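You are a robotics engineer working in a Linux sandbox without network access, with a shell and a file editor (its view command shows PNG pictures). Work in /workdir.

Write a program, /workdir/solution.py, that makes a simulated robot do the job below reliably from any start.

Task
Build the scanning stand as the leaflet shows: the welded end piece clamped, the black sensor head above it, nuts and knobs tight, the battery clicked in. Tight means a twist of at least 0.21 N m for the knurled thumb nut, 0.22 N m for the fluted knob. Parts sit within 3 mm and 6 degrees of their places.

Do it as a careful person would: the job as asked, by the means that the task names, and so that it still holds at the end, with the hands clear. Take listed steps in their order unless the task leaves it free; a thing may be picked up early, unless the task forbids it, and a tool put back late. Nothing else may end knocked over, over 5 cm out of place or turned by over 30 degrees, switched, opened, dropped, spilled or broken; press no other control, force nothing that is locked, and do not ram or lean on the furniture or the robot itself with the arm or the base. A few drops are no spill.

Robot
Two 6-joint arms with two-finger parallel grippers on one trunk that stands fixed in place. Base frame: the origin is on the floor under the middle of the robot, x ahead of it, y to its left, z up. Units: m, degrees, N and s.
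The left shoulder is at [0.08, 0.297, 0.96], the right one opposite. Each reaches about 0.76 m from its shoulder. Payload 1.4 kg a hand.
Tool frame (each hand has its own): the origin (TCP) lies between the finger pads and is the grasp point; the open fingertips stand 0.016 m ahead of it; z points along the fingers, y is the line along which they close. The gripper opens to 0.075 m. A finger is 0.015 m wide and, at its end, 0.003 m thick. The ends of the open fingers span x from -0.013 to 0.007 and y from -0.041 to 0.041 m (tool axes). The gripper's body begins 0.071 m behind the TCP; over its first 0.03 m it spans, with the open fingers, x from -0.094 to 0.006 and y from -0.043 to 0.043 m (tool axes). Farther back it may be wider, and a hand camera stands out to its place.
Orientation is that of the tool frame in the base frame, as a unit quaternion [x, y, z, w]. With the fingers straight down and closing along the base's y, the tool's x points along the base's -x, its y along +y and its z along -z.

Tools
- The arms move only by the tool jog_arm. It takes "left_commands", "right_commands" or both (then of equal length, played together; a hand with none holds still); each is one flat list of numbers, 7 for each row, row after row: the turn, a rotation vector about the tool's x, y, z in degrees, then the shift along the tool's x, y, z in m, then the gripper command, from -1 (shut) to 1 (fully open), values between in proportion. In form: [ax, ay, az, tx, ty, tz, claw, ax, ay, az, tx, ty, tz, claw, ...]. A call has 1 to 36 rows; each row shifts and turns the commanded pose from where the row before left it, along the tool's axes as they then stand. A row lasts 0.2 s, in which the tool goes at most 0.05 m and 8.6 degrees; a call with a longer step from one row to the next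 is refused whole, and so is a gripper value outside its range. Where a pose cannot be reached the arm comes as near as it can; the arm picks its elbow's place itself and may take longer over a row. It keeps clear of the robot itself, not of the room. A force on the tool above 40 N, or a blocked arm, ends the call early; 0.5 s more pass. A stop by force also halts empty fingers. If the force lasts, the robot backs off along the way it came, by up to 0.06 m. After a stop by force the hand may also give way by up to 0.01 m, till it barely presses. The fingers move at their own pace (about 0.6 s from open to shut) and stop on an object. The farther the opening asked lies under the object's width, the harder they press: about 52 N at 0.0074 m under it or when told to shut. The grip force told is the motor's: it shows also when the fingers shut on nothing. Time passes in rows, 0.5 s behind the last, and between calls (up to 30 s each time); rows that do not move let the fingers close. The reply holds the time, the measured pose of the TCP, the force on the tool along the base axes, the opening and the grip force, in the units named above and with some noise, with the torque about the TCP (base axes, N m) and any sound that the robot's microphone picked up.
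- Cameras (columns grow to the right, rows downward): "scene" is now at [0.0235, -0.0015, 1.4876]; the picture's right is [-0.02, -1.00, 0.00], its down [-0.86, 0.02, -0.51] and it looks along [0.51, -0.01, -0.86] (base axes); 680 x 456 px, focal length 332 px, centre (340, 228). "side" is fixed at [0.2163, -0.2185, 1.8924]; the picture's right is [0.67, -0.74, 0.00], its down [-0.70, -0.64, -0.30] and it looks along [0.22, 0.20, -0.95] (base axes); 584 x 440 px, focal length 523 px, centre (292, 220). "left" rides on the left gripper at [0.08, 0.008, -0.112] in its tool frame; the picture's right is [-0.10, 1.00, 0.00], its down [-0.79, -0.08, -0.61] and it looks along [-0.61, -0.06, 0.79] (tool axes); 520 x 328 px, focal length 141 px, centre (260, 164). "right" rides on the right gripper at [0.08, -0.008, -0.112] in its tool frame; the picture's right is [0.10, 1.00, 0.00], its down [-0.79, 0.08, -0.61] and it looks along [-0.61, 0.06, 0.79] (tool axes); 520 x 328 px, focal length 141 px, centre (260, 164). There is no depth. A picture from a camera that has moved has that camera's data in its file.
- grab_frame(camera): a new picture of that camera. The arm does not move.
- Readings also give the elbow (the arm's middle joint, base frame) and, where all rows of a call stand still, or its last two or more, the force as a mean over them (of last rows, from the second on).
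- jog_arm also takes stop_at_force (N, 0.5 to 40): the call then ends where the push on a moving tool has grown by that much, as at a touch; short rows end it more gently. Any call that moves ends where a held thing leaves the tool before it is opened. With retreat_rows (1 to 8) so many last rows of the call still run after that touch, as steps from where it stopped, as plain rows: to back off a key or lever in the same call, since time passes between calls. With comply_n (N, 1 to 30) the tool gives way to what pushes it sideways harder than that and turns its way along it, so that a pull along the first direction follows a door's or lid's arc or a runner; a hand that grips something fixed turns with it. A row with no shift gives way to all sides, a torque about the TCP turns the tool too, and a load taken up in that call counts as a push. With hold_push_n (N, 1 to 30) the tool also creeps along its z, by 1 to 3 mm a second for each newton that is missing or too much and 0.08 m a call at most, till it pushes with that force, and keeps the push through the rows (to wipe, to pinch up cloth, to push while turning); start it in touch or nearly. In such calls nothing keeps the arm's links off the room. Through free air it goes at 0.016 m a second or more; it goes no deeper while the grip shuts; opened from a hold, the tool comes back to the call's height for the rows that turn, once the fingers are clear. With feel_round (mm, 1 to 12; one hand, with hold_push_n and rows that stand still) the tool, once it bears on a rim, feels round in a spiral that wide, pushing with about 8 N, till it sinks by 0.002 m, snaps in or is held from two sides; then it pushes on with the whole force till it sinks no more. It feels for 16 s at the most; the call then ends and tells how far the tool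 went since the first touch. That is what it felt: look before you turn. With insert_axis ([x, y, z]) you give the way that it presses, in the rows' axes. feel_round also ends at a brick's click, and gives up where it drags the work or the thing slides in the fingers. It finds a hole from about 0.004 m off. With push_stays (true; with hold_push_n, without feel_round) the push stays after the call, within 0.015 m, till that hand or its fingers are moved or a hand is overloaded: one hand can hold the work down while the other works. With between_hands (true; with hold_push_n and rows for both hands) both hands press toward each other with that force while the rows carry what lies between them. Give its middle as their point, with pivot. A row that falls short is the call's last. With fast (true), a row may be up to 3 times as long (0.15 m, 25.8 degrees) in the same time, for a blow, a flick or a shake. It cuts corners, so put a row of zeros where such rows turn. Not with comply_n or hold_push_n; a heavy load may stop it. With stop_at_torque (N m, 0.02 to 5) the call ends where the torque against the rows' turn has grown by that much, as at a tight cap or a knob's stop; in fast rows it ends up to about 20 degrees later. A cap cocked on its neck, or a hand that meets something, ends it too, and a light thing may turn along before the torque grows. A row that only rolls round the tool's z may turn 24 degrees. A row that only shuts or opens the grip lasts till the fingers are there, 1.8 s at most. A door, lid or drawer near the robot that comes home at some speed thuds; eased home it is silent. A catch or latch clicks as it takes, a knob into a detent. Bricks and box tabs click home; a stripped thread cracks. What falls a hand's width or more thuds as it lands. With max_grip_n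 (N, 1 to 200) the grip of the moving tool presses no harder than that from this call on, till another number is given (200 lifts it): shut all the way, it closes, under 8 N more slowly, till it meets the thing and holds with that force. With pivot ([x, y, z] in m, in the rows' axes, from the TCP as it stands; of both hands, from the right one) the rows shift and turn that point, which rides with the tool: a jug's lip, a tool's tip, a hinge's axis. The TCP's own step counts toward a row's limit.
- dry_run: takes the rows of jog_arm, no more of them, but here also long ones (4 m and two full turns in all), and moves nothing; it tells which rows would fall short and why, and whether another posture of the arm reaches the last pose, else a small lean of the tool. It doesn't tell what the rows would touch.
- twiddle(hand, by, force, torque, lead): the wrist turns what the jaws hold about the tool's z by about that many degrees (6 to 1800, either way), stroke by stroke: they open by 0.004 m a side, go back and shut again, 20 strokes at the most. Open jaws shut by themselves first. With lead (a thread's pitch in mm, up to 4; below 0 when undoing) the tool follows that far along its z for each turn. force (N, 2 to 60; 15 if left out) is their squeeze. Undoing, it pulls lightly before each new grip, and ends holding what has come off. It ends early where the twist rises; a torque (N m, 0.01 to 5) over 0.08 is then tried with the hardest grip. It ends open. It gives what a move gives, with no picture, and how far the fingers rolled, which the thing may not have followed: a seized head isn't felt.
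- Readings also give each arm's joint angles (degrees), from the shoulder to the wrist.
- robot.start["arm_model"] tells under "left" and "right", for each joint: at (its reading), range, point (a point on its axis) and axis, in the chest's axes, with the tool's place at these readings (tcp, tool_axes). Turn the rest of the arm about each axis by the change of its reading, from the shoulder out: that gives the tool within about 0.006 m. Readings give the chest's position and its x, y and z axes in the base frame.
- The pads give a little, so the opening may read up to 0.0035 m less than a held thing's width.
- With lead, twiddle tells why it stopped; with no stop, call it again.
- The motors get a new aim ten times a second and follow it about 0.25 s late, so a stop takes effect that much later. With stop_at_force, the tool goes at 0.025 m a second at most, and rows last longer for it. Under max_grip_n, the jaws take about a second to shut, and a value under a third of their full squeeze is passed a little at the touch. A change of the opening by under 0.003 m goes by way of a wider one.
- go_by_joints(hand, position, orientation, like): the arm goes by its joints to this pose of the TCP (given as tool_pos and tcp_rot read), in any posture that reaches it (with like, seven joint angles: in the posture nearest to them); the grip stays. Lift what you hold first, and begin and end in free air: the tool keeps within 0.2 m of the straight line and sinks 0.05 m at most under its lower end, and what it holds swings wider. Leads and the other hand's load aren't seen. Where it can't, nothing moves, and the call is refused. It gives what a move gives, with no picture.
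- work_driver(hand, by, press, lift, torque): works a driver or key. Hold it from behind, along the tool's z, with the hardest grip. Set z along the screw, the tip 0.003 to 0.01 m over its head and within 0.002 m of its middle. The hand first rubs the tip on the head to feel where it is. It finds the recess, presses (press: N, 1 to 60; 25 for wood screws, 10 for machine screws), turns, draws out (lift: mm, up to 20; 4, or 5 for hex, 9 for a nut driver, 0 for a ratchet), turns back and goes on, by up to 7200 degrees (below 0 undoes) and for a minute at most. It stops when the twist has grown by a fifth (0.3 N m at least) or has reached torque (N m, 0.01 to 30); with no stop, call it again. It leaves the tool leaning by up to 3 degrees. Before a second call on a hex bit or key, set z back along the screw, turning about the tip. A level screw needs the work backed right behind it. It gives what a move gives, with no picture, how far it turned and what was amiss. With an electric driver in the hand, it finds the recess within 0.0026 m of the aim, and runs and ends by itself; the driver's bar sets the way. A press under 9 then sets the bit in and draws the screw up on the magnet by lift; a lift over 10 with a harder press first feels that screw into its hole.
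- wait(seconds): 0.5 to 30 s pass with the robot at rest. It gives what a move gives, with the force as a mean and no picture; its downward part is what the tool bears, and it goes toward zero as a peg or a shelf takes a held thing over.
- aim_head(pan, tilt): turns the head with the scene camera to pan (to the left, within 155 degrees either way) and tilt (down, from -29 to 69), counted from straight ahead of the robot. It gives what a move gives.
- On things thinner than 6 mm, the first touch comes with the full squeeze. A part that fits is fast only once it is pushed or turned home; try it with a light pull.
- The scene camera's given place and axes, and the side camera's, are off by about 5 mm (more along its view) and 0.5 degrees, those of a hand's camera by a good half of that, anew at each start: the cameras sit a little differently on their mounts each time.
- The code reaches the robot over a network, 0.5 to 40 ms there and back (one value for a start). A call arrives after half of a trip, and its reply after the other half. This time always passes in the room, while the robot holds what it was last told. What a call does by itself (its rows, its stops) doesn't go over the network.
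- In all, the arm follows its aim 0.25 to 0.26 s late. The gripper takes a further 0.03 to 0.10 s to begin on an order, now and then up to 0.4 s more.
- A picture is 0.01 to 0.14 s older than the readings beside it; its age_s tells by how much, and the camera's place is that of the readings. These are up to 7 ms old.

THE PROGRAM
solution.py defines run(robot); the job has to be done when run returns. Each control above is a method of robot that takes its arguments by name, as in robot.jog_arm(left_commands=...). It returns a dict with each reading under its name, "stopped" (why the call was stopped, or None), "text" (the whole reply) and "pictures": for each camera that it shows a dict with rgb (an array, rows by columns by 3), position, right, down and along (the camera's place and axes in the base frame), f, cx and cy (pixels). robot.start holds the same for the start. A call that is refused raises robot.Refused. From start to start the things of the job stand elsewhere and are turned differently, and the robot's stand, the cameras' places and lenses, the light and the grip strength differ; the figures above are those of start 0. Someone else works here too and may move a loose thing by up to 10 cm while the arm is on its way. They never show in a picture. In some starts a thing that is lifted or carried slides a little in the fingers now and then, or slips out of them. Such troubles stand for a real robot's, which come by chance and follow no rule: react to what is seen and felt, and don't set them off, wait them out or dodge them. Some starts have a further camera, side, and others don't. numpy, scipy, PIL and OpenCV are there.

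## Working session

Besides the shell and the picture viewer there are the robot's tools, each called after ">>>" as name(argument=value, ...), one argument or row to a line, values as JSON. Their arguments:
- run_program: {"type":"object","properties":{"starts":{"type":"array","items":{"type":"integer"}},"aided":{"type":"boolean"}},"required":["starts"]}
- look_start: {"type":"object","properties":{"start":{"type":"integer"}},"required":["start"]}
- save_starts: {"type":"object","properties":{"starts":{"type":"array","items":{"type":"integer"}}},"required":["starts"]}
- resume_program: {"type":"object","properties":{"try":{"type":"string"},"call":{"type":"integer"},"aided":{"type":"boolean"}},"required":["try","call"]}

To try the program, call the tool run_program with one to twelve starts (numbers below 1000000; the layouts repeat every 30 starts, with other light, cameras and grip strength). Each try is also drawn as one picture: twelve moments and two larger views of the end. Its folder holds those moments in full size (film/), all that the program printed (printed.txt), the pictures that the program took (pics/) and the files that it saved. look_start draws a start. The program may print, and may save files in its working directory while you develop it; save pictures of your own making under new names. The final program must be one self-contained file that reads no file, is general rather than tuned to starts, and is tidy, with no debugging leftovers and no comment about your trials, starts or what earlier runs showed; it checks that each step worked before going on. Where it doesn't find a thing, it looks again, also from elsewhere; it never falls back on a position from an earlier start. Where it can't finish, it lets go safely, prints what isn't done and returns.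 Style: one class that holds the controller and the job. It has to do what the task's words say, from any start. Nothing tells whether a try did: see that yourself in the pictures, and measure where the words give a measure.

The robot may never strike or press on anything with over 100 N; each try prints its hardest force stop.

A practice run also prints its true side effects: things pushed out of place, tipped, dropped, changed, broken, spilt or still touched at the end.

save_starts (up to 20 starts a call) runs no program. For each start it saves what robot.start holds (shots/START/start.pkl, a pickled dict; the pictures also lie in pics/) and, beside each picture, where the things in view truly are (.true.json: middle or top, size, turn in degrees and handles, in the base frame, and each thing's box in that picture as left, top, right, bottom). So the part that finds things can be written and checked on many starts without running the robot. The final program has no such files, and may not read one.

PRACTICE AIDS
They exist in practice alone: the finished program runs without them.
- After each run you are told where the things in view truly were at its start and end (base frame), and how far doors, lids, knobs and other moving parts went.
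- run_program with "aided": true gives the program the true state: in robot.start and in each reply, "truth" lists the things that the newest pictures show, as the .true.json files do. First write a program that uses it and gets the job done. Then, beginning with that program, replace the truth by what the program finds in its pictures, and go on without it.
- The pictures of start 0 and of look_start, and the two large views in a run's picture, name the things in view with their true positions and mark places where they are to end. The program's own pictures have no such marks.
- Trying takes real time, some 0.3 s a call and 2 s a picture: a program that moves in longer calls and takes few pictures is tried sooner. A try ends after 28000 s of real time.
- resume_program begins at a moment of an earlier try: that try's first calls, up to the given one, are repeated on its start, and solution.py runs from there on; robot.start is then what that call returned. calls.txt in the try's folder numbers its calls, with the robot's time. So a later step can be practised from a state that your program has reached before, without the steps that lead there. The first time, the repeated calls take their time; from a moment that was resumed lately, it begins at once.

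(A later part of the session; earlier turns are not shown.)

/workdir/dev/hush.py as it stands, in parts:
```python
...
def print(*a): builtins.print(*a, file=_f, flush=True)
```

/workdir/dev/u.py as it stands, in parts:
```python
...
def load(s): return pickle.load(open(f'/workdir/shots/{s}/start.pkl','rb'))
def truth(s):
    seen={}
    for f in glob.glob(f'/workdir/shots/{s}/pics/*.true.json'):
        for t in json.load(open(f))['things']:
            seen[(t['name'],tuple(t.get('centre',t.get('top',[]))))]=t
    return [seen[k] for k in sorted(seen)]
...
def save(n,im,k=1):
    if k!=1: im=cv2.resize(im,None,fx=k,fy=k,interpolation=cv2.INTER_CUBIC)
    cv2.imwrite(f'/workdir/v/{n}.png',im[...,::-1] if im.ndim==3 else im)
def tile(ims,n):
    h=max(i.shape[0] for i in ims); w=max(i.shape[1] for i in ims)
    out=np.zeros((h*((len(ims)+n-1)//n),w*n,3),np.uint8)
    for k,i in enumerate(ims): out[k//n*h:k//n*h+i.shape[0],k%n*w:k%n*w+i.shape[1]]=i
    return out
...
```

```bash
cd /workdir/dev && cat base0.py hush.py u.py m0.py
```

```text
import pickle, time
import numpy as np, cv2
from scipy.spatial.transform import Rotation as Ro
np.set_printoptions(precision=4, suppress=True, linewidth=200)
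R0 = np.diag([-1., 1, -1])
def rot(ax, deg): return Ro.from_euler(ax, deg, degrees=True).as_matrix()
def tool(yaw, tilt, roll=0): return rot('z', yaw) @ rot('y', -tilt) @ rot('z', roll) @ R0
def ik(hand, p, R):
    s = 1 if hand == 'left' else -1
    w = p - 0.1663 * R[..., :, 2] - 0.044 * R[..., :, 0] - np.array([0.06, 0.3 * s, 0.96])
    a1 = np.arctan2(w[..., 1], w[..., 0])
    c, n = np.cos(a1), np.sin(a1)
    M = R * np.array([-1., 1, -1])
    r0 = c[..., None] * M[..., 0, :] + n[..., None] * M[..., 1, :]
    r1 = -n[..., None] * M[..., 0, :] + c[..., None] * M[..., 1, :]
    r2 = M[..., 2, :]
    pitch = np.arctan2(r0[..., 2], r2[..., 2]); a5 = -np.arcsin(np.clip(r1[..., 2], -1, 1)); a6 = np.arctan2(r1[..., 0], r1[..., 1])
    r = np.hypot(w[..., 0], w[..., 1]) - 0.02 + 0.074 * np.sin(pitch); h = w[..., 2] + 0.074 * np.cos(pitch)
    d = np.hypot(r, h); L1, L2 = 0.264, np.hypot(0.245, 0.06)
    bend = np.arccos(np.clip((d * d - L1 * L1 - L2 * L2) / (2 * L1 * L2), -1, 1))
    a2 = np.arctan2(r, h) - np.arctan2(L2 * np.sin(bend), L1 + L2 * np.cos(bend))
    a3 = bend - np.arctan2(0.245, 0.06)
    a4 = pitch - a2 - a3
    return np.degrees(np.stack([a1, a2, a3, a4, a5, a6], -1)), L1 + L2 - d
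class X:
    def __init__(s, robot):
        s.r = robot; s.last = robot.start; s.log = []; s.grip = {'left': 1., 'right': 1.}
        s.cmd = {h: s.pose(h) for h in s.grip}
    def pose(s, h): return np.array(s.last[h + '_tool_pos']), Ro.from_quat(s.last[h + '_tcp_rot']).as_matrix()
    def rows(s, h, p0, Ra, p1, Rb, v=0.03, w=7):
        rv = Ro.from_matrix(Ra.T @ Rb).as_rotvec(degrees=True)
        n = int(max(1, np.ceil(np.linalg.norm(p1 - p0) / v), np.ceil(np.linalg.norm(rv) / w)))
        out = []; R = Ra
        for i in range(n):
            out += [*(rv / n), *(R.T @ (p1 - p0) / n), s.grip[h]]
            R = R @ Ro.from_rotvec(rv / n, degrees=True).as_matrix()
        return [float(x) for x in out]
    def jog(s, h, rows, **k):
        t = time.time()
        s.last = s.r.jog_arm(**{h + '_commands': rows}, **k)
        if s.last['stopped']: print('STOP', s.last['stopped'])
        return s.last
    def move(s, h, p, R, v=0.03, **k):
        p = np.array(p, float)
        rows = s.rows(h, *s.pose(h), p, R, v)
        for i in range(0, len(rows), 252): s.jog(h, rows[i:i + 252], **k)
        q, Q = s.pose(h)
        print(h, 'to', p, 'err mm', (q - p) * 1000, 'deg', Ro.from_matrix(Q @ R.T).as_rotvec(degrees=True), 'F', s.last[h + '_wrist_force'], s.last[h + '_moment'])
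    def snap(s, cam, tag=''):
        r = s.r.grab_frame(camera=cam)
        s.log.append(dict(tag=tag, cam=cam, pic=dict(r['pictures'][cam]), rd={k: v for k, v in s.last.items() if k != 'pictures'}, truth=r.get('truth'), text=r['text']))
        return r
    def save(s): pickle.dump(s.log, open('log.pkl', 'wb'))
LO = np.array([-140, -85, -68, -175, -85, -115.]); HI = np.array([140, 115, 82, -5, 85, 115.])
def camT(h):
    s = 1 if h == 'left' else -1
    c = np.array([0.08, 0.008 * s, -0.112]); r = np.array([-0.10 * s, 1, 0]); a = np.array([-0.61, -0.061 * s, 0.79])
    r /= np.linalg.norm(r); a /= np.linalg.norm(a)
    return c, np.stack([r, np.cross(a, r), a], 1)
def gpts(h):
    c, _ = camT(h); P = []
    for y in (-0.04, 0.04):
        for t in np.linspace(0, 1, 5):
            P += [[-0.003 + 0.005 * t, y * (1 + .3 * t), 0.014 - 0.085 * t, 0.008 + .006 * t], [-0.01 - 0.02 * t, y * (1 + .3 * t), 0.014 - 0.085 * t, 0.008 + .006 * t]]
    for x in (-0.08, -0.044, -0.008):
        for y in (-0.035, 0, 0.035): P.append([x, y, -0.086, 0.02])
    for z in (-0.12, -0.16, -0.2, -0.24): P.append([-0.044, 0, z, 0.05])
    P.append([*c, 0.026]); P.append([0.04, 0.005, -0.115, 0.015]); P.append([0.01, 0.005, -0.115, 0.015])
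    return np.array(P)
def clearance(h, p, R, boxes):
    G = gpts(h); W = p[:, None] + np.einsum('nij,kj->nki', R, G[:, :3])
    d = (W[..., 2] - 0.74 - G[:, 3]).min(1)
    for c, sz, yaw in boxes:
        L = np.abs((W - c) @ rot('z', yaw)) - np.array(sz) / 2
        d = np.minimum(d, (np.linalg.norm(np.maximum(L, 0), axis=-1) - G[:, 3]).min(1))
    return d
def view(h, target, boxes, az=None, el=None, dist=0.06, n=60000, margin=0.018, seed=0):
    g = np.random.default_rng(seed); target = np.array(target, float)
    s = 1 if h == 'left' else -1
    base = np.degrees(np.arctan2(target[1] - .3 * s, target[0] - .06))
    R = (Ro.from_euler('z', base + g.uniform(-60, 60, n), degrees=True) * Ro.from_euler('y', -g.uniform(0, 85, n), degrees=True) * Ro.from_euler('z', g.uniform(-130, 130, n), degrees=True)).as_matrix() @ R0
    c, C = camT(h)
    u = np.stack([g.uniform(-1.1, 1.1, n), g.uniform(-0.75, -0.25, n), np.ones(n)], 1); off = np.linalg.norm(u, axis=1); u /= off[:, None]
    d = dist * g.uniform(1, 2.5, n)
    dirn = np.einsum('nij,nj->ni', R, u @ C.T)
    p = target - dirn * d[:, None] - R @ c
    q, sl = ik(h, p, R)
    ok = (sl > 0.003) & (q > LO).all(1) & (q < HI).all(1)
    cost = d / dist + 0.5 * off
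    if el is not None: cost += np.abs(np.degrees(np.arcsin(-dirn[:, 2])) - el) / 25
    if az is not None: cost += np.abs((np.degrees(np.arctan2(dirn[:, 1], dirn[:, 0])) - az + 180) % 360 - 180) / 40
    i = np.where(ok)[0]; i = i[np.argsort(cost[i])][:8000]
    i = i[clearance(h, p[i], R[i], boxes) > margin]
    return (p[i[0]], R[i[0]]) if len(i) else None
def safe_go(x, h, p, R, top=0.97):
    s = 1 if h == 'left' else -1
    def above(p, R):
        a = p.copy(); a[2] = max(p[2], top) + 0.03; b = np.array([0.06, .3 * s, a[2]])
        while ik(h, a, R)[1] < 0.004: a += (b - a) / np.linalg.norm(b - a) * 0.005
        return a
    q, Q = x.pose(h)
    x.move(h, above(q, Q), Q); x.move(h, above(p, R), R); x.move(h, p, R)
def fk(hand, q):
    s = 1 if hand == 'left' else -1
    R = rot('z', q[0]); p = np.array([.06, .3 * s, .96]) + R @ [.02, 0, 0]
    for ax, a, d in zip('yyyxz', q[1:], ([0, 0, .264], [.245, 0, .06], [0, 0, -.074], [0, 0, 0], [-.044, 0, -.1663])):
        R = R @ rot(ax, a); p = p + R @ d
    return p, R @ R0
import builtins
_f = open('out.txt', 'w')
def print(*a): builtins.print(*a, file=_f, flush=True)
import pickle, json, glob, cv2, numpy as np
def load(s): return pickle.load(open(f'/workdir/shots/{s}/start.pkl','rb'))
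def truth(s):
    seen={}
    for f in glob.glob(f'/workdir/shots/{s}/pics/*.true.json'):
        for t in json.load(open(f))['things']:
            seen[(t['name'],tuple(t.get('centre',t.get('top',[]))))]=t
    return [seen[k] for k in sorted(seen)]
def proj(p,X):
    d=np.asarray(X)-p['position']; z=d@p['along']
    return np.stack([p['cx']+p['f']*(d@p['right'])/z,p['cy']+p['f']*(d@p['down'])/z],-1)
def ray(p,u,v):
    d=np.array(p['along'])+np.array(p['right'])*(u-p['cx'])/p['f']+np.array(p['down'])*(v-p['cy'])/p['f']
    return d/np.linalg.norm(d)
def back(p,u,v,z):
    d=ray(p,u,v); return np.array(p['position'])+d*(z-p['position'][2])/d[2]
def ortho(p,z,x0=0.2,x1=0.9,y0=-0.7,y1=0.7,res=0.002):
    xs=np.arange(x1,x0,-res); ys=np.arange(y1,y0,-res)
    X=np.stack([*np.meshgrid(xs,ys,indexing='ij'),np.full((len(xs),len(ys)),z)],-1)
    uv=proj(p,X).astype(np.float32)-0.5
    return cv2.remap(p['rgb'],uv[...,0],uv[...,1],cv2.INTER_CUBIC)
def save(n,im,k=1):
    if k!=1: im=cv2.resize(im,None,fx=k,fy=k,interpolation=cv2.INTER_CUBIC)
    cv2.imwrite(f'/workdir/v/{n}.png',im[...,::-1] if im.ndim==3 else im)
def tile(ims,n):
    h=max(i.shape[0] for i in ims); w=max(i.shape[1] for i in ims)
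    out=np.zeros((h*((len(ims)+n-1)//n),w*n,3),np.uint8)
    for k,i in enumerate(ims): out[k//n*h:k//n*h+i.shape[0],k%n*w:k%n*w+i.shape[1]]=i
    return out
def look(p,target,half,n=400):
    """virtual upright view toward target; half = half width in m at the target's distance"""
    a=np.array(target,float)-p['position']; d=np.linalg.norm(a); a/=d
    r=np.cross(a,[0,0,1.]); r/=np.linalg.norm(r); dn=np.cross(a,r)
    t=(np.arange(n)+.5-n/2)/(n/2)*half
    X=np.array(target)+t[None,:,None]*r+t[:,None,None]*dn
    uv=proj(p,X).astype(np.float32)-0.5
    return cv2.remap(p['rgb'],uv[...,0],uv[...,1],cv2.INTER_CUBIC)
exec(open('p1_geom.py').read()+open('p2_shapes.py').read()+open('p3_vision.py').read())
import pickle,time
import u
np.set_printoptions(precision=2,suppress=True,linewidth=200,floatmode='fixed',sign=' ')
def mkview(p):
    T=np.eye(4); T[:3,:3]=Rotation.from_matrix(np.stack([p['right'],p['down'],p['along']],1)).as_matrix(); T[:3,3]=p['position']
    rgb=p['rgb'].astype(np.float32)
    return Record(pose=T,focal=p['f'],centre=np.array([p['cx'],p['cy']])-.5,rgb=rgb,floor=np.float32(0.15*rgb.mean()),fields={})
def plate(H=20):
    P=[box(180,340,0,H,step=3)]
    for x,y in [(a,b) for a in(-62,62) for b in(-100,0,100)]+[(27,50),(27,-50),(-27,0),(-27,50),(-27,-50)]:
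        ring=abs(x)==27 or x*y<0
        P.append(circle(11.3 if ring else 4.8,H,x,y))
    for s in(-1,1):
        P+=[box(31.5,31.5,H,H+30,0,148*s),window(18.5,18.5,H+30,0,148*s),lathed((2.6,H),(2.6,H+42),y=84*s)]+[box(4,13.5,H,H+7,14*k,103*s) for k in(-1,1)]
    return joined(*P)
def gripper(gap):
    P=[solid(corners_of((-94,8),(-48,48),(-105,-71))),lathed((33,-105),(33,-200),x=-44)]
    for s in(-1,1):
        g=gap/2; P.append(solid(np.r_[corners_of((-3,7),(s*g,s*(g+3)),(16,)),corners_of((-94,7),(s*g,s*(g+22)),(-55,-75))]))
    return joined(*P)
def overlay(view,items,k=3,crop=None):
    im=cv2.resize(view.rgb,None,fx=k,fy=k,interpolation=cv2.INTER_CUBIC); im=(255*(im.clip(0,255)/255)**.7).astype(np.uint8)
    for sh,fr,scr in items:
        pl,_=outline(view,sh,fr,scr,1500)
        for p in project(view,apply(fr,pl))[0]:
            x,y=np.round((p+.5)*k-.5).astype(int); im[y:y+1+(k>4),x:x+1+(k>4)]=(0,255,0)
    if crop is not None:
        c,h=crop; x,y=((project(view,c)[0]+.5)*k).astype(int); im=cv2.getRectSubPix(im,(2*h,2*h),(int(x),int(y)))
    return im
def locate(view,sh,F,scr,sig=(.012,3.5),n=4000):
    eye=view.pose[:3,3]; mid=apply(F,sh.middle)
    B=np.zeros((6,6)); B[:3,:3]=np.eye(3)*sig[0]; B[3:,3:]=np.eye(3)*sig[1]
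    for i in range(3): B[:3,3+i]=np.cross(np.radians(B[3:,3+i]),mid-eye)
    g=np.random.default_rng(0); pl,tg=outline(view,sh,F,scr,200)
    if len(pl)<20: return None
    A=g.normal(0,1,(n,6))
    for blur,sp in((5,.35),(3,.15),(2,0)):
        tw=A@B.T; sc=edge_support(view,about(mid,pose(tw[:,:3],tw[:,3:]))@F,pl,tg,blur); A=A[np.argsort(-sc)[:20]]
        if sp: A=np.repeat(A,60,0)+g.normal(0,sp,(1200,6))
    r=max((fit([(view,scr)],sh,F,B,(8,6,4,3,2,2),a,600) for a in A[:4]),key=lambda r:r.found)
    return r
def sharp(items,sh):
    tot=[]
    for v,fr,scr in items:
        pl,tg=outline(v,sh,fr,scr,1000)
        if len(pl)<3: continue
        px,n=pixels_and_normals(v,fr,pl,tg); a=sample(v.rgb,(px+.5*n)[None],cv2.INTER_CUBIC)[0]; b=sample(v.rgb,(px-.5*n)[None],cv2.INTER_CUBIC)[0]
        tot.append(np.sqrt(np.linalg.norm(a-b,axis=1)))
    return np.concatenate(tot).mean()
def tune(items,fn,P,rounds=2,span=2,refit=None):
    P=dict(P)
    for r in range(rounds):
        if refit is not None: items[:]=[(v,fit([(v,scr)],fn(**P),fr,refit,(3,2,2,2)).pose,scr) for v,fr,scr in items]
        for k in P:
            c=P[k]+np.linspace(-1,1,9)*span*(1 if r<rounds-1 else .25)
            c=c[c>0.2]; P[k]=round(float(c[np.argmax([sharp(items,fn(**{**P,k:x})) for x in c])]),2)
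    print(P); return P
```

View /workdir/start0/pics/000_scene.png

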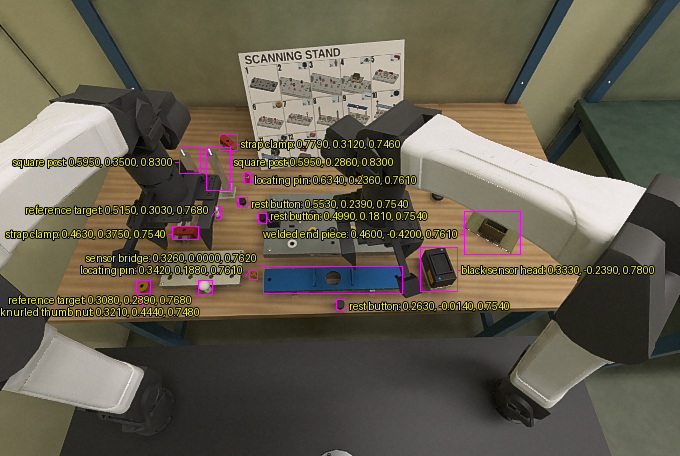

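```bash
cd /workdir/dev && cat an8.py an6.py an7.py; python3 -c "
import u,pprint
for t in u.truth(1): print(t)
s=u.load(1); print(s.keys()); print(s['text'][:3000])
"
```

```text
from m0 import *
L=pickle.load(open('../runs/005_start0/log.pkl','rb'))
def button(r=10,s=4.7,h=14): return joined(lathed((s,0),(s,h)),lathed((r,h),(r,28)))
def pin(s=4.7,h=14,r=8,c=28,p=4,k=36,t=2): return joined(lathed((s,0),(s,h)),lathed((r,h),(r,c)),lathed((p,c),(p,k),(t,41)))
def target(s=4.7,h=14,r=7.5,c=24,n=4,R=12): return joined(lathed((s,0),(s,h)),lathed((r,h),(r,c)),lathed((n,c),(n,34)),ball(R,44))
def nut(r=13.7,h=16,i=4): return joined(lathed((r,0),(r,h)),circle(i,h))
def knob(s=8,h=7,r=17,c=18,t=22,m=11): return joined(lathed((s,0),(s,h)),lathed((r,h),(r,c),(m,t-1.5),(3,t)))
def battery(a=42,b=30,h=28): return joined(box(a,b,0,h))
def head(l=16,h=15,c=73,a=50,b=38,w=3,f=21): return joined(lathed((l,0),(l,h)),box(80,50,h,f),box(79,49,f,c),box(a,b,c,81),window(a-2*w,b-2*w,81))
def piece(t=3,a=60,b=40,w=3,x=50,y=27,r=4.5,o=5): return joined(box(130,80,0,t),box(a,b,t,43,y=o-5),window(a-2*w,b-2*w,43,y=o-5),circle(r,t,x,-y),circle(r,t,-x,-y))
def clamp(u=16,e=10,k=15,n=21,w=7,x=3,r=4.5,s=1): return joined(solid(np.r_[corners_of((-27*s,k*s),(-11,11),(u,27)),corners_of((27*s,),(-w,w),(u,n))]),box(e,22,0,u,x=s*(-27+e/2)),circle(r,27,-x*s))
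def post(h=152,r=3.8): return joined(box(18,18,20,h),lathed((r,h),(r,173)))
def bridge(t=10,x=43,a=4,b=40,R=18,r=4.5): return joined(box(324,56,0,t,step=3),circle(R,t),*[p for s in(-1,1) for p in(box(a,b,t,16,x*s),circle(r,t,148*s))])
def vis(l):
    v=mkview(l['pic']); T=pose(l['rd'][l['cam']+'_tool_pos'],Rotation.from_quat(l['rd'][l['cam']+'_tcp_rot']).as_rotvec(degrees=True)); return v,[(gripper(75),T)]
import inspect,sys
L4=pickle.load(open('../runs/004_start0/log.pkl','rb'))
J=[(pin,[(L[26],(.342,.188),0)]),(target,[(L[25],(.515,.303),0),(L[27],(.515,.303),0)]),(knob,[(L[11],(.566,-.292),0),(L[12],(.566,-.292),0)]),(battery,[(L[13],(.682,-.297),104),(L[14],(.682,-.297),104)]),
(head,[(L[i],(.333,-.239),9) for i in(15,16,17)]),(piece,[(L[i],(.46,-.42),52) for i in(9,10)]),(clamp,[(L[i],(.463,.375),90) for i in(27,28)]),(post,[(L[i],(.595,.286),0) for i in(30,29)]),(button,[(L[30],(.553,.239),0),(L[26],(.499,.181),0)]),(bridge,[(L[31],(.326,0),90)])]
ims=[]
for fn,obs in J:
    P={k:p.default for k,p in inspect.signature(fn).parameters.items() if k!='s' or fn is not clamp}; it=[]
    for l,xy,yaw in obs:
        v,scr=vis(l); r=locate(v,fn(),pose((*xy,.74+.014*(fn is bridge)),(0,0,yaw)),scr,(.008,3)); it.append((v,r.pose,scr))
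    print(fn.__name__,end=' '); P=tune(it,fn,P,4,2,np.eye(6)*[.003,.003,.003,1,1,1])
    for v,fr,scr in it:
        sh=fn(**P); c=apply(fr,sh.middle); px=project(v,apply(fr,outline(v,sh,fr,scr)[0]))[0]; w=np.ptp(px,axis=0).max()*1.25; k=300/w
        im=overlay(v,[(sh,fr,scr)],k); m=(px.min(0)+px.max(0))/2*k; ims.append(cv2.getRectSubPix(im,(300,300),(int(m[0])+.5,int(m[1])+.5)))
u.save('b',u.tile(ims,5))
import sys
exec(open('an5.py').read().split('for s in K:')[0])
sh=plate(); G=gripper(75); F=pose((.482,0,.74))
def twist(A,B,c): D=B@inverse(A); return np.r_[apply(D,c)-c,turn_between(A,B)]
for s in [int(sys.argv[1])]:
    L=[l for l in pickle.load(open(f'../runs/008_start{s}/log.pkl','rb')) if l['cam']=='right']
    M=np.mean([inverse(k[0])@k[1] for k in K[s]],0); M[:3,:3]=Rotation.from_matrix(M[:3,:3]).as_matrix()
    Q=np.array([ik('right',(k[1]@inverse(M))[:3,3],(k[1]@inverse(M))[:3,:3])[0] for k in K[s]]); C=np.array([k[2] for k in K[s]])
    T=FK(Q)[0]; Tp=np.array([between(T[max(i-1,0)],T[i],[.85])[0] for i in range(len(Q))]); S=np.clip((Q-ik('right',Tp[:,:3,3],Tp[:,:3,:3])[0])*2,-1,1); tq=grav(Q)
    V=[mkview(l['pic']) for l in L]
    def cams(x): return about((.482,0,.74),pose(x[6:9]*MM,x[33:36]))@FK(Q+x[9:15]+tq*x[15:21]-S*x[21:27]+np.tanh(tq/.03)*x[27:33])[0]@M@pose(x[:3]*MM,x[3:6])
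    x=np.zeros(36)
    for rnd in range(3):
        E=[]
        for v,c in zip(V,C):
            v.pose=c; pl,tg=outline(v,sh,F,[(G,c@inverse(M))],200)
            if len(pl)<30: E.append(None); continue
            px,n=pixels_and_normals(v,F,pl,tg); g,w=nearest_edges(v,px,n,3); k=w>.4; E.append((apply(F,pl)[k],(px+n*g[:,None])[k],n[k]))
        def one(v,c,e):
            v.pose=c; return np.sum((project(v,e[0])[0]-e[1])*e[2],1)
        def res(x): return [one(v,c,e) for v,c,e in zip(V,cams(x),E) if e]
        x=least_squares(lambda x:np.r_[np.concatenate(res(x))/.5,x[:3]/3,x[3:6]/.3,x[6:9]/3,x[15:]],x,loss='soft_l1',max_nfev=25).x; C=cams(x)
    print(s,'mount',x[:6],'base',x[6:9],x[33:],'\n off',x[9:15],'comp',x[15:21],'\n back',x[21:27],'gsign',x[27:33])
    print(np.array([np.median(np.abs(r)) for r in res(x)])); R=[];m=[]
    for v,c,e,q in zip(V,C,E,Q):
        if e:
            tcp=(c@inverse(M))[:3,3]; r=least_squares(lambda d:np.r_[one(v,about(tcp,pose(d[:3]*MM,d[3:]))@c,e)/.3,d/[1,1,1,.3,.3,.3]],np.zeros(6),loss='soft_l1'); R.append((r.x.reshape(2,3)@spin(Z,q[0])[:3,:3]).ravel()); m.append(np.median(np.abs(r.fun[:-6]))*.3)
    print(np.median(m),np.std(R,0),np.abs(R).max(0))
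from m0 import *
it=[];Ms={'left':[],'right':[]}
for s in range(30):
    d=u.load(s)
    for h in Ms:
        v=mkview(d['pictures'][h]); T=pose(d[h+'_tool_pos'],Rotation.from_quat(d[h+'_tcp_rot']).as_rotvec(degrees=True)); v.pose=inverse(T)@v.pose; Ms[h].append(v.pose); it.append((v,np.eye(4),[]))
for h in Ms: M=np.mean(Ms[h],0); print(h,(M[:3,3]*1000).tolist(),Rotation.from_matrix(M[:3,:3]).as_rotvec(degrees=True).tolist(),M[:3,2].tolist())
def fing(t0,t1,t2,t3,b0,b1,b2,tip,g=37.5):
    return joined(box(.1,.1,0,.1),*[drawn([(6.5,s*(g+t3),-50),(6.5,s*(g+t2),-34),(6.5,s*(g+t1),-8),(6.5,s*(g+t0),tip),(6.5,s*g,tip),(-b0,s*g,10),(-b1,s*g,-10),(-b2,s*g,-28)],unit(np.array([.6,0,-.8])),False) for s in(-1,1)])
B=np.eye(6)*[.003,.003,.003,.3,.3,.3]
P=dict(t0=2,t1=9,t2=21,t3=25,b0=4,b1=22,b2=38,tip=16)
F=[np.eye(4)]
for r in range(4):
    F=[fit([(v,[])],fing(**P),np.eye(4),B,(8,6,4,3,2,2)) for v,_,_ in it]; a=np.array([B@f.amounts for f in F])*[1e3,1e3,1e3,1,1,1]; print(a.mean(0),a.std(0),np.mean([f.found for f in F]))
    m=a.mean(0); P=tune([(v,f.pose@inverse(pose(m[:3]*MM,m[3:])),[]) for (v,_,_),f in zip(it,F)][:24],fing,P,2,3 if r<2 else 1.2)
u.save('a',u.tile([overlay(it[i][0],[(fing(**P),F[i].pose,[])],4)[540:880,560:1520] for i in (6,9)],1))
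{'name': 'black sensor head', 'centre': [0.505, -0.295, 0.78], 'size': [0.08, 0.05, 0.081], 'yaw': 130.0, 'tilt': 0, 'foot_top_z': [0.74, 0.821], 'box': [104, 169, 138, 200]}
{'name': 'knurled thumb nut', 'centre': [0.284, 0.212, 0.748], 'size': [0.028, 0.027, 0.016], 'yaw': 173.0, 'tilt': 0, 'foot_top_z': [0.74, 0.756], 'box': [268, 83, 281, 97]}
{'name': 'knurled thumb nut', 'centre': [0.428, 0.412, 0.748], 'size': [0.028, 0.027, 0.016], 'yaw': -81.0, 'tilt': 0, 'foot_top_z': [0.74, 0.756], 'box': [340, 133, 352, 143]}
{'name': 'locating pin', 'centre': [0.324, 0.186, 0.761], 'size': [0.016, 0.016, 0.041], 'yaw': 11.0, 'tilt': 0, 'foot_top_z': [0.74, 0.781], 'box': [261, 106, 268, 115]}
{'name': 'locating pin', 'centre': [0.399, 0.476, 0.761], 'size': [0.016, 0.016, 0.041], 'yaw': 137.0, 'tilt': 0, 'foot_top_z': [0.74, 0.781], 'box': [369, 123, 382, 132]}
{'name': 'reference target', 'centre': [0.518, 0.325, 0.768], 'size': [0.024, 0.024, 0.056], 'yaw': -163.0, 'tilt': 0, 'foot_top_z': [0.74, 0.796]}
{'name': 'reference target', 'centre': [0.52, 0.227, 0.768], 'size': [0.024, 0.024, 0.056], 'yaw': 118.0, 'tilt': 0, 'foot_top_z': [0.74, 0.796], 'box': [279, 165, 286, 179]}
{'name': 'rest button', 'centre': [0.265, 0.123, 0.754], 'size': [0.02, 0.02, 0.028], 'yaw': -148.0, 'tilt': 0, 'foot_top_z': [0.74, 0.768], 'box': [228, 81, 238, 92]}
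{'name': 'rest button', 'centre': [0.358, 0.453, 0.754], 'size': [0.02, 0.02, 0.028], 'yaw': 86.0, 'tilt': 0, 'foot_top_z': [0.74, 0.768], 'box': [366, 109, 379, 119]}
{'name': 'rest button', 'centre': [0.462, 0.491, 0.754], 'size': [0.02, 0.02, 0.028], 'yaw': -93.0, 'tilt': 0, 'foot_top_z': [0.74, 0.768], 'box': [366, 143, 377, 152]}
{'name': 'sensor bridge', 'centre': [0.326, 0.0, 0.762], 'size': [0.324, 0.056, 0.016], 'yaw': -90.0, 'tilt': 0, 'foot_top_z': [0.754, 0.77], 'box': [121, 100, 256, 136]}
{'name': 'square post', 'centre': [0.595, 0.286, 0.83], 'size': [0.018, 0.018, 0.173], 'yaw': -90.0, 'tilt': 0, 'foot_top_z': [0.744, 0.917], 'box': [296, 183, 309, 221]}
{'name': 'square post', 'centre': [0.595, 0.35, 0.83], 'size': [0.018, 0.018, 0.173], 'yaw': -90.0, 'tilt': 0, 'foot_top_z': [0.744, 0.917]}
{'name': 'strap clamp', 'centre': [0.277, 0.414, 0.746], 'size': [0.054, 0.022, 0.027], 'yaw': 101.0, 'tilt': 21, 'foot_top_z': [0.724, 0.769], 'box': [351, 66, 384, 85]}
{'name': 'strap clamp', 'centre': [0.492, 0.395, 0.754], 'size': [0.054, 0.022, 0.027], 'yaw': 77.0, 'tilt': 1, 'foot_top_z': [0.74, 0.768], 'box': [326, 153, 347, 163]}
{'name': 'welded end piece', 'centre': [0.366, -0.265, 0.761], 'size': [0.13, 0.08, 0.043], 'yaw': 62.0, 'tilt': 0, 'foot_top_z': [0.74, 0.783], 'box': [75, 119, 136, 157]}
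dict_keys(['stopped', 'text', 't', 'left_tool_pos', 'left_tcp_rot', 'left_wrist_force', 'left_moment', 'left_finger_gap', 'left_gripper_force', 'left_joint angles', 'left_elbow', 'right_tool_pos', 'right_tcp_rot', 'right_wrist_force', 'right_moment', 'right_finger_gap', 'right_gripper_force', 'right_joint angles', 'right_elbow', 'chest position', 'chest axes', 'head pan, tilt', 'pictures', 'arm_model'])
t: 0.0
left_tool_pos: [0.2862, 0.1769, 1.0052]
left_tcp_rot: [0.001, 1.0, 0.002, 0.005]
left_wrist_force: [0.0, 0.3, 0.9]
left_moment: [0.02, 0.01, -0.02]
left_finger_gap: 0.075
left_gripper_force: 0.1
left_joint angles: [24.8, 5.2, 0.0, 93.3, 81.0, 90.5, 24.7]
left_elbow: [0.1, 0.282, 1.2229]
right_tool_pos: [0.2682, -0.0581, 1.0032]
right_tcp_rot: [-0.003, 1.0, 0.001, 0.006]
right_wrist_force: [-0.5, 0.0, -0.2]
right_moment: [0.0, 0.03, 0.02]
right_finger_gap: 0.075
right_gripper_force: 0.1
right_joint angles: [44.0, 16.9, 0.0, 79.7, 82.8, 90.5, 43.7]
right_elbow: [0.1299, -0.233, 1.213]
chest position: [-0.0001, -0.0, 0.9599]
chest axes: [[1.0, 0.0, 0.0], [0.0, 1.0, 0.0], [0.0, 0.0, 1.0]]
head pan, tilt: [5.7, 58.1]
```

```bash
cd /workdir/dev && rm -f ../v/* && python3 -c "
import u,pickle
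L=pickle.load(open('../runs/006_start28/log.pkl','rb'))
print([(i,l['cam']) for i,l in enumerate(L)][:5])
sc=[l for l in L if l['cam']=='scene'][0]
u.save('a',sc['pic']['rgb'][20:360,40:640],2)
L=pickle.load(open('../runs/005_start0/log.pkl','rb'))
u.save('b',u.tile([L[i]['pic']['rgb'] for i in (2,9,15,25,27,30)],2),1.2)
"; ls ../runs/008_start3; cat an5.py | head -30
```

```text
[(0, 'scene'), (1, 'right'), (2, 'right'), (3, 'right'), (4, 'right')]
calls.txt
film
film.png
log.pkl
out.txt
pics
printed.txt
solution.py
from m0 import *
from base0 import ik
from scipy.optimize import least_squares
np.set_printoptions(precision=2,suppress=True,linewidth=200,floatmode='fixed',sign=' ')
K=pickle.load(open('kin.pkl','rb'))
AX=[Z,Y,Y,Y,X,Z]; LK=np.array([[.02,0,0],[0, 0, .264], [.245, 0, .06], [0, 0, -.074], [0, 0, 0], [-.044, 0, -.1663]])
def FK(Q,dl=np.zeros((6,3))):
    T=pose((.06,-.3,.96)); out=[]
    for j in range(6): T=T@spin(AX[j],Q[:,j]); out.append(T); T=T@pose(LK[j]+dl[j])
    return T@spin(Y,180),out
MS=[(1,1.47,(0,0,.13)),(2,.98,(.12,0,.055)),(3,.47,(.055,0,-.055)),(4,.4,(0,0,0)),(5,.6,(0,0,-.055))]
def grav(Q):
    _,F=FK(Q); t=np.zeros_like(Q)
    for k,m,c in MS:
        p=apply(F[k],np.array(c,float))
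        for j in range(k+1): t[:,j]+=np.sum(np.cross(p-F[j][:,:3,3],-9.81*m*Z)*(F[j][:,:3,:3]@AX[j]),1)
    return t
for s in K:
    M=np.mean([inverse(k[0])@k[1] for k in K[s]],0); M[:3,:3]=Rotation.from_matrix(M[:3,:3]).as_matrix()
    Q=np.array([ik('right',(k[1]@inverse(M))[:3,3],(k[1]@inverse(M))[:3,:3])[0] for k in K[s]]); C=np.array([k[2] for k in K[s]])
    T=FK(Q)[0]; Tp=np.array([between(T[max(i-1,0)],T[i],[.85])[0] for i in range(len(Q))]); S=np.clip((Q-ik('right',Tp[:,:3,3],Tp[:,:3,:3])[0])*2,-1,1); tq=grav(Q)
    ok=np.array([k[3]>.7 and k[4]>300 for k in K[s]])
    def res(x):
        Tm=pose(x[6:9]*MM)@FK(Q+x[9:15]+tq*x[15:21]-S*x[21:27]+np.tanh(tq/.03)*x[27:33])[0]
        Tt=C@inverse(M@pose(x[:3]*MM,x[3:6])); Rz=spin(Z,-Q[:,0])[:,:3,:3]
        return np.array([np.r_[r@(b[:3,3]-a[:3,3])*1000,r@turn_between(a,b)] for a,b,r in zip(Tm,Tt,Rz)])
    r=least_squares(lambda x:np.r_[(res(x)/[.7,.7,.7,.2,.2,.2])[ok].ravel(),x[:3]/3,x[3:6]/.3,x[6:9]/3,x[15:33]],np.zeros(33),loss='soft_l1')
    print(s,'mount',r.x[:6],'base',r.x[6:9],'\n off',r.x[9:15],'comp',r.x[15:21],'\n back',r.x[21:27],'gsign',r.x[27:],'\n res',res(r.x)[ok].std(0))
    if s==28:
        R=res(r.x)
```

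View /workdir/v/a.png

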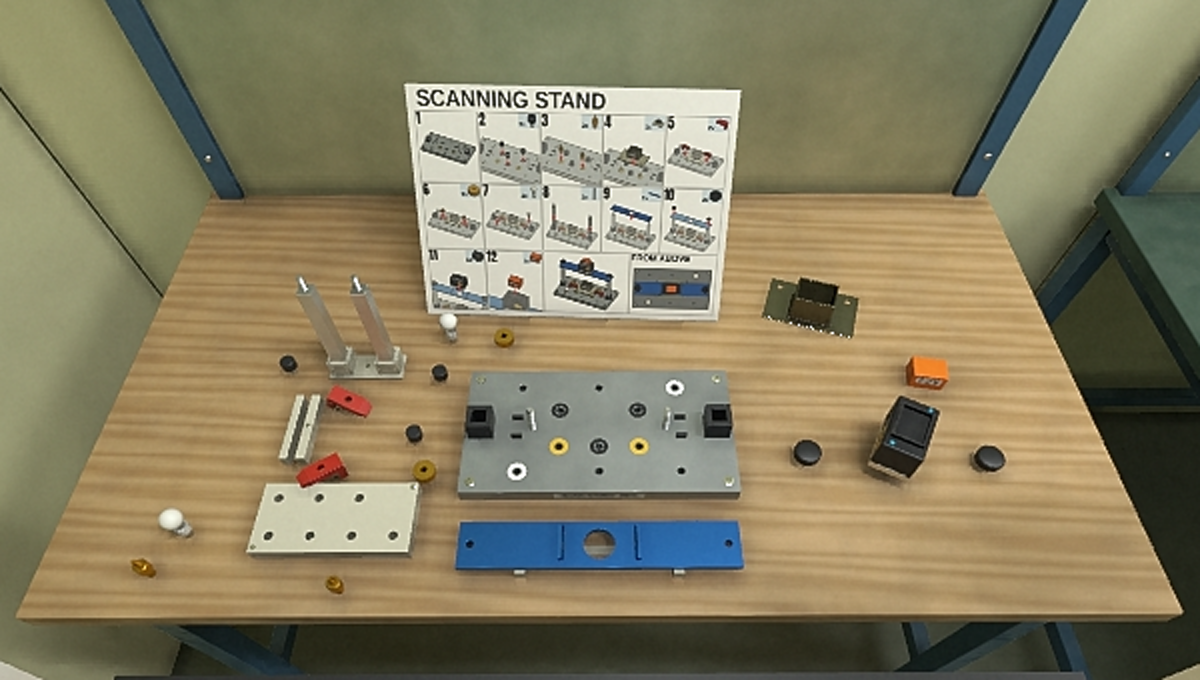

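View /workdir/v/b.png

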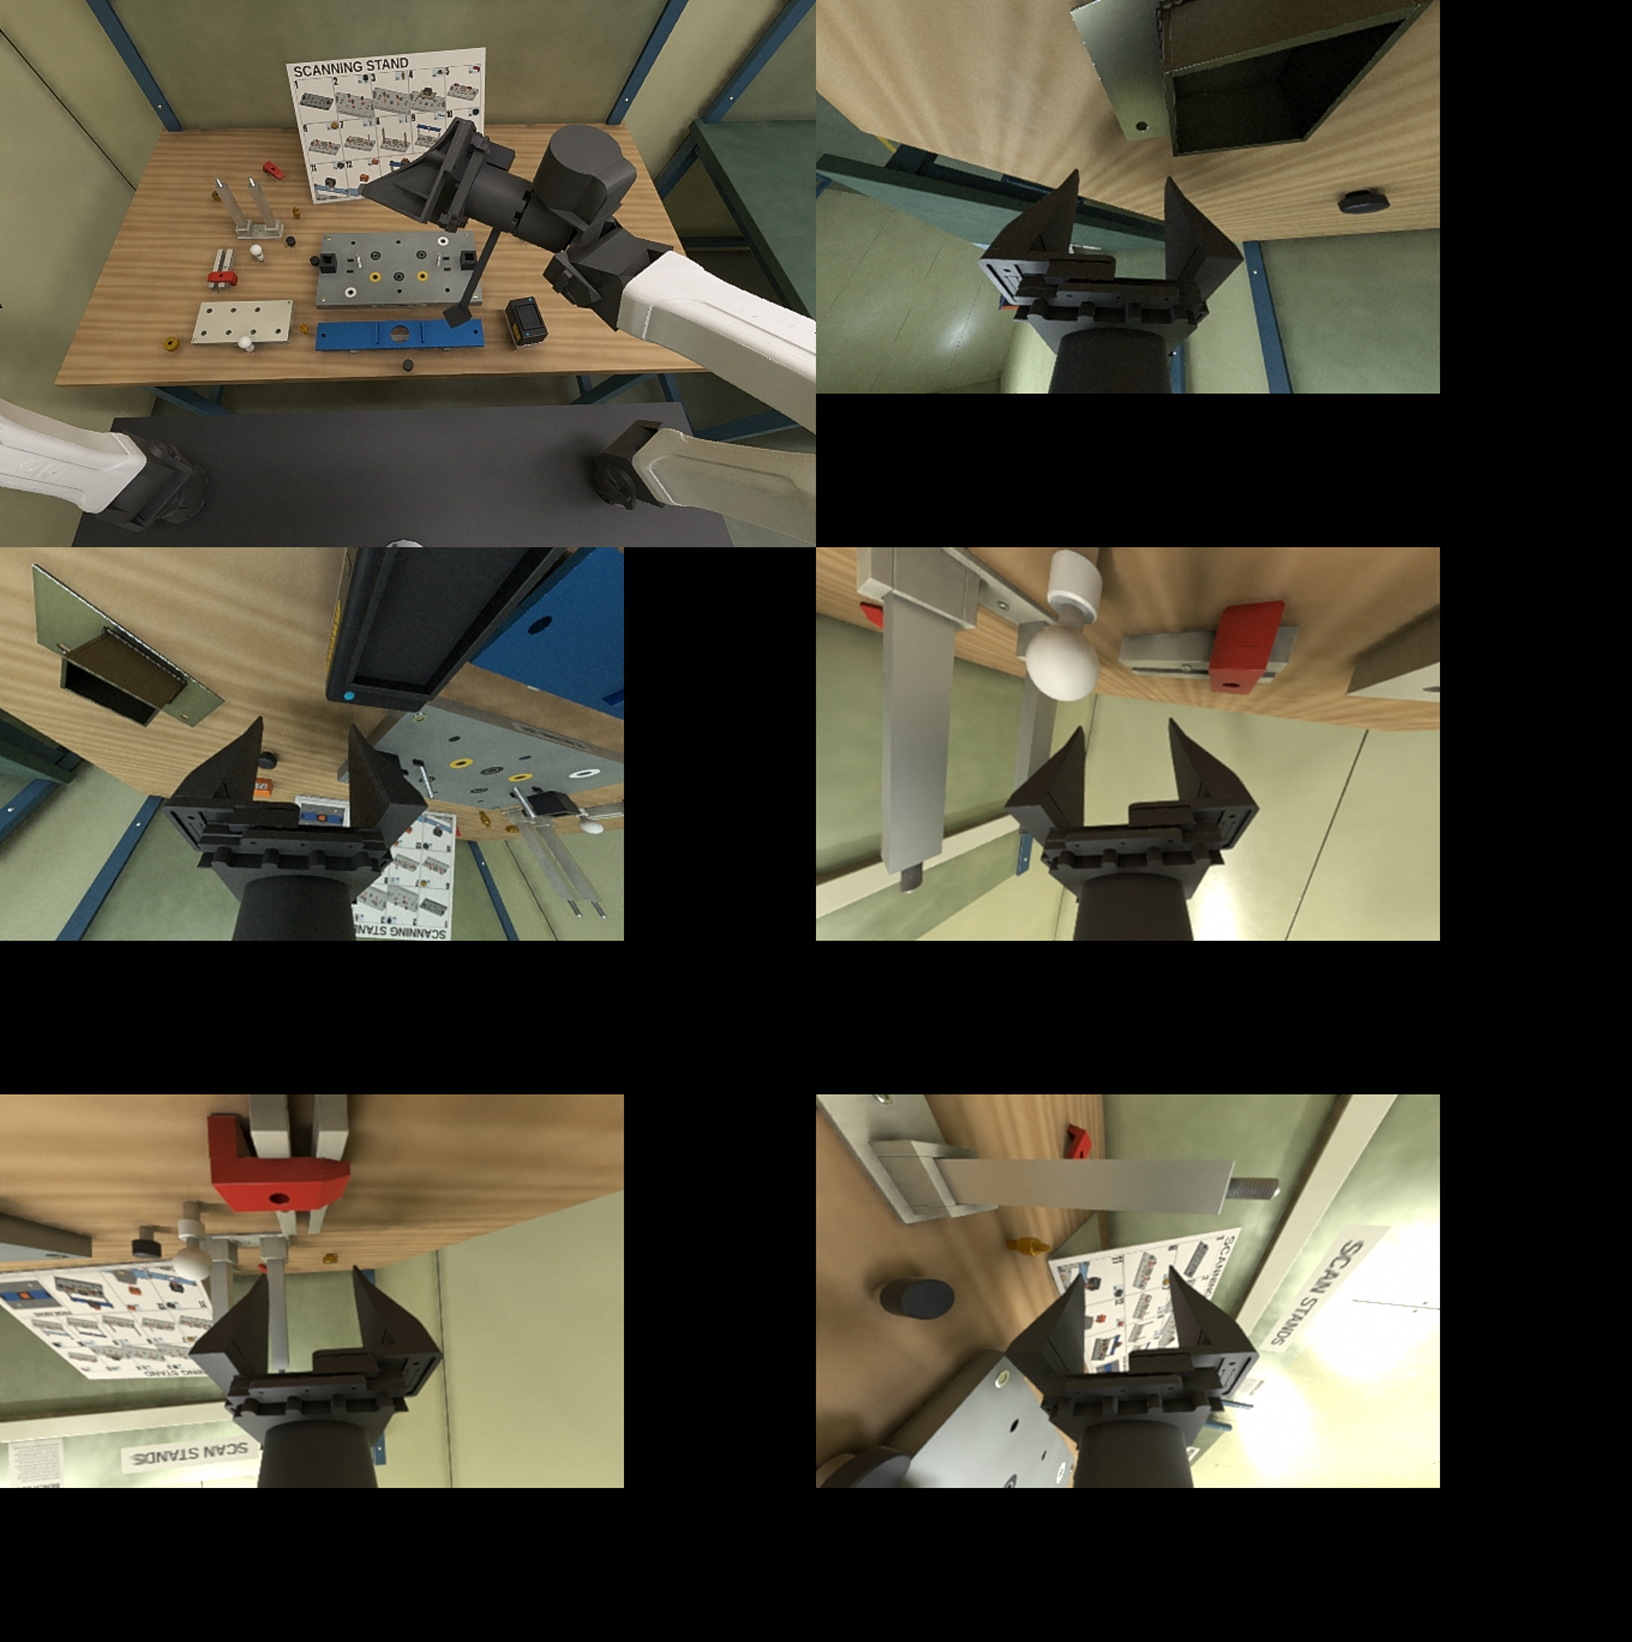

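```bash
cd /workdir/dev && python3 -c "
import u,numpy as np
for s in range(30):
    T=u.truth(s); P=[t for t in T if t['name']=='square post']; dx=P[0]['centre'][0]-.595; dy=min(p['centre'][1] for p in P)-.286
    o=[]
    for t in T:
        c=t['centre']; r=min(np.hypot(c[0]-.06,c[1]-.3*k) for k in(1,-1))
        n=t['name'].split()[-1]
        if r>.655: o.append(f'{n} r{r:.3f}')
        if r<.2: o.append(f'{n} near{r:.3f}')
        if t['tilt']>2 and n!='clamp' or n=='clamp' and not(t['tilt'] in(20,21,22) and c[2]<.748): o.append(f'[{n} t{t[\"tilt\"]} z{c[2]} r{r:.2f}]')
    print(s,f'{dx:.2f} {dy:.2f}',len(T),' '.join(o))
print(u.load(0)['arm_model']['left'])
"
```

```text
0 0.00 0.00 16 nut r0.655 [clamp t0 z0.754 r0.41] clamp r0.719
1 0.00 0.00 16 [clamp t1 z0.754 r0.44]
2 0.00 0.05 16 [clamp t0 z0.754 r0.49]
3 0.00 0.00 16 head r0.664 [button t180 z0.754 r0.59] [clamp t0 z0.754 r0.41] [clamp t0 z0.754 r0.46]
4 0.00 0.10 16 [button t180 z0.754 r0.28] [clamp t0 z0.754 r0.44]
5 0.00 0.00 16 [clamp t0 z0.754 r0.41]
6 0.00 -0.10 16 button r0.724
7 0.00 0.05 16 clamp r0.691
8 0.00 -0.05 16 
9 0.05 0.00 16 [clamp t0 z0.754 r0.43] [clamp t0 z0.754 r0.51]
10 0.00 -0.05 16 [pin t90 z0.748 r0.40]
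11 0.00 -0.05 16 pin r0.684 target r0.661
12 0.00 0.10 16 [target t44 z0.763 r0.32]
13 0.00 0.00 16 [clamp t1 z0.754 r0.43]
14 0.00 0.05 16 button r0.675 [clamp t0 z0.754 r0.47]
15 0.05 0.05 16 nut r0.731 [clamp t4 z0.756 r0.41] [clamp t1 z0.753 r0.50]
16 0.00 0.00 16 head r0.739 button r0.666 [clamp t0 z0.754 r0.41] [clamp t0 z0.754 r0.46]
17 0.00 -0.05 16 head r0.699 [clamp t0 z0.754 r0.40] [clamp t0 z0.754 r0.46]
18 0.05 -0.05 16 nut r0.683
19 0.00 -0.10 16 nut r0.686 [button t89 z0.75 r0.41] [button t180 z0.754 r0.43] [clamp t0 z0.754 r0.40] [clamp t0 z0.754 r0.46]
20 0.00 -0.10 16 [button t90 z0.75 r0.40] [clamp t0 z0.754 r0.46]
21 0.05 -0.05 16 nut r0.674 [button t70 z0.749 r0.41] button r0.659
22 0.05 0.00 16 nut r0.662 [clamp t0 z0.754 r0.46] [clamp t0 z0.754 r0.53]
23 0.00 0.05 16 [pin t90 z0.748 r0.42] button r0.687
24 0.00 0.00 16 [target t82 z0.75 r0.43] button r0.706
25 0.00 -0.10 16 [clamp t0 z0.754 r0.46]
26 0.00 -0.10 16 head r0.754 target r0.686 button r0.662 [bridge t23 z0.758 r0.34] [clamp t0 z0.754 r0.40] [clamp t0 z0.754 r0.46]
27 0.00 -0.10 16 nut r0.714
28 0.00 0.00 16 [clamp t4 z0.755 r0.36]
29 0.00 0.00 16 target r0.670 [clamp t0 z0.754 r0.41] [clamp t0 z0.754 r0.46]
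{'at': [9.86, 4.61, 0.0, 99.19, 75.7, 90.7, 9.66], 'range': [[-148.0, 173.0], [-88.0, 118.0], [0.0, 0.0], [2.0, 175.0], [-88.0, 88.0], [2.0, 178.0], [-118.0, 118.0]], 'point': [[0.06, 0.3, -0.0409], [0.0797, 0.2966, 0.0], [0.0797, 0.2966, 0.0], [0.1006, 0.2929, 0.2631], [0.3491, 0.2497, 0.263], [0.3887, 0.2429, 0.1893], [0.3501, 0.25, 0.1537]], 'axis': [[0.0, 0.0, -1.0], [0.1713, 0.9852, 0.0], [0.0, 0.0, 0.0], [0.1713, 0.9852, 0.0], [0.1713, 0.9852, 0.0], [0.9852, -0.1713, 0.0087], [-0.0106, -0.0105, 0.9999]], 'slides': [False, False, False, False, False, False, False], 'tcp': [0.3075, 0.2515, 0.0222], 'tool_axes': [[-0.9999, 0.0034, -0.0106], [0.0033, 0.9999, 0.0105], [0.0106, 0.0105, -0.9999]]}
```

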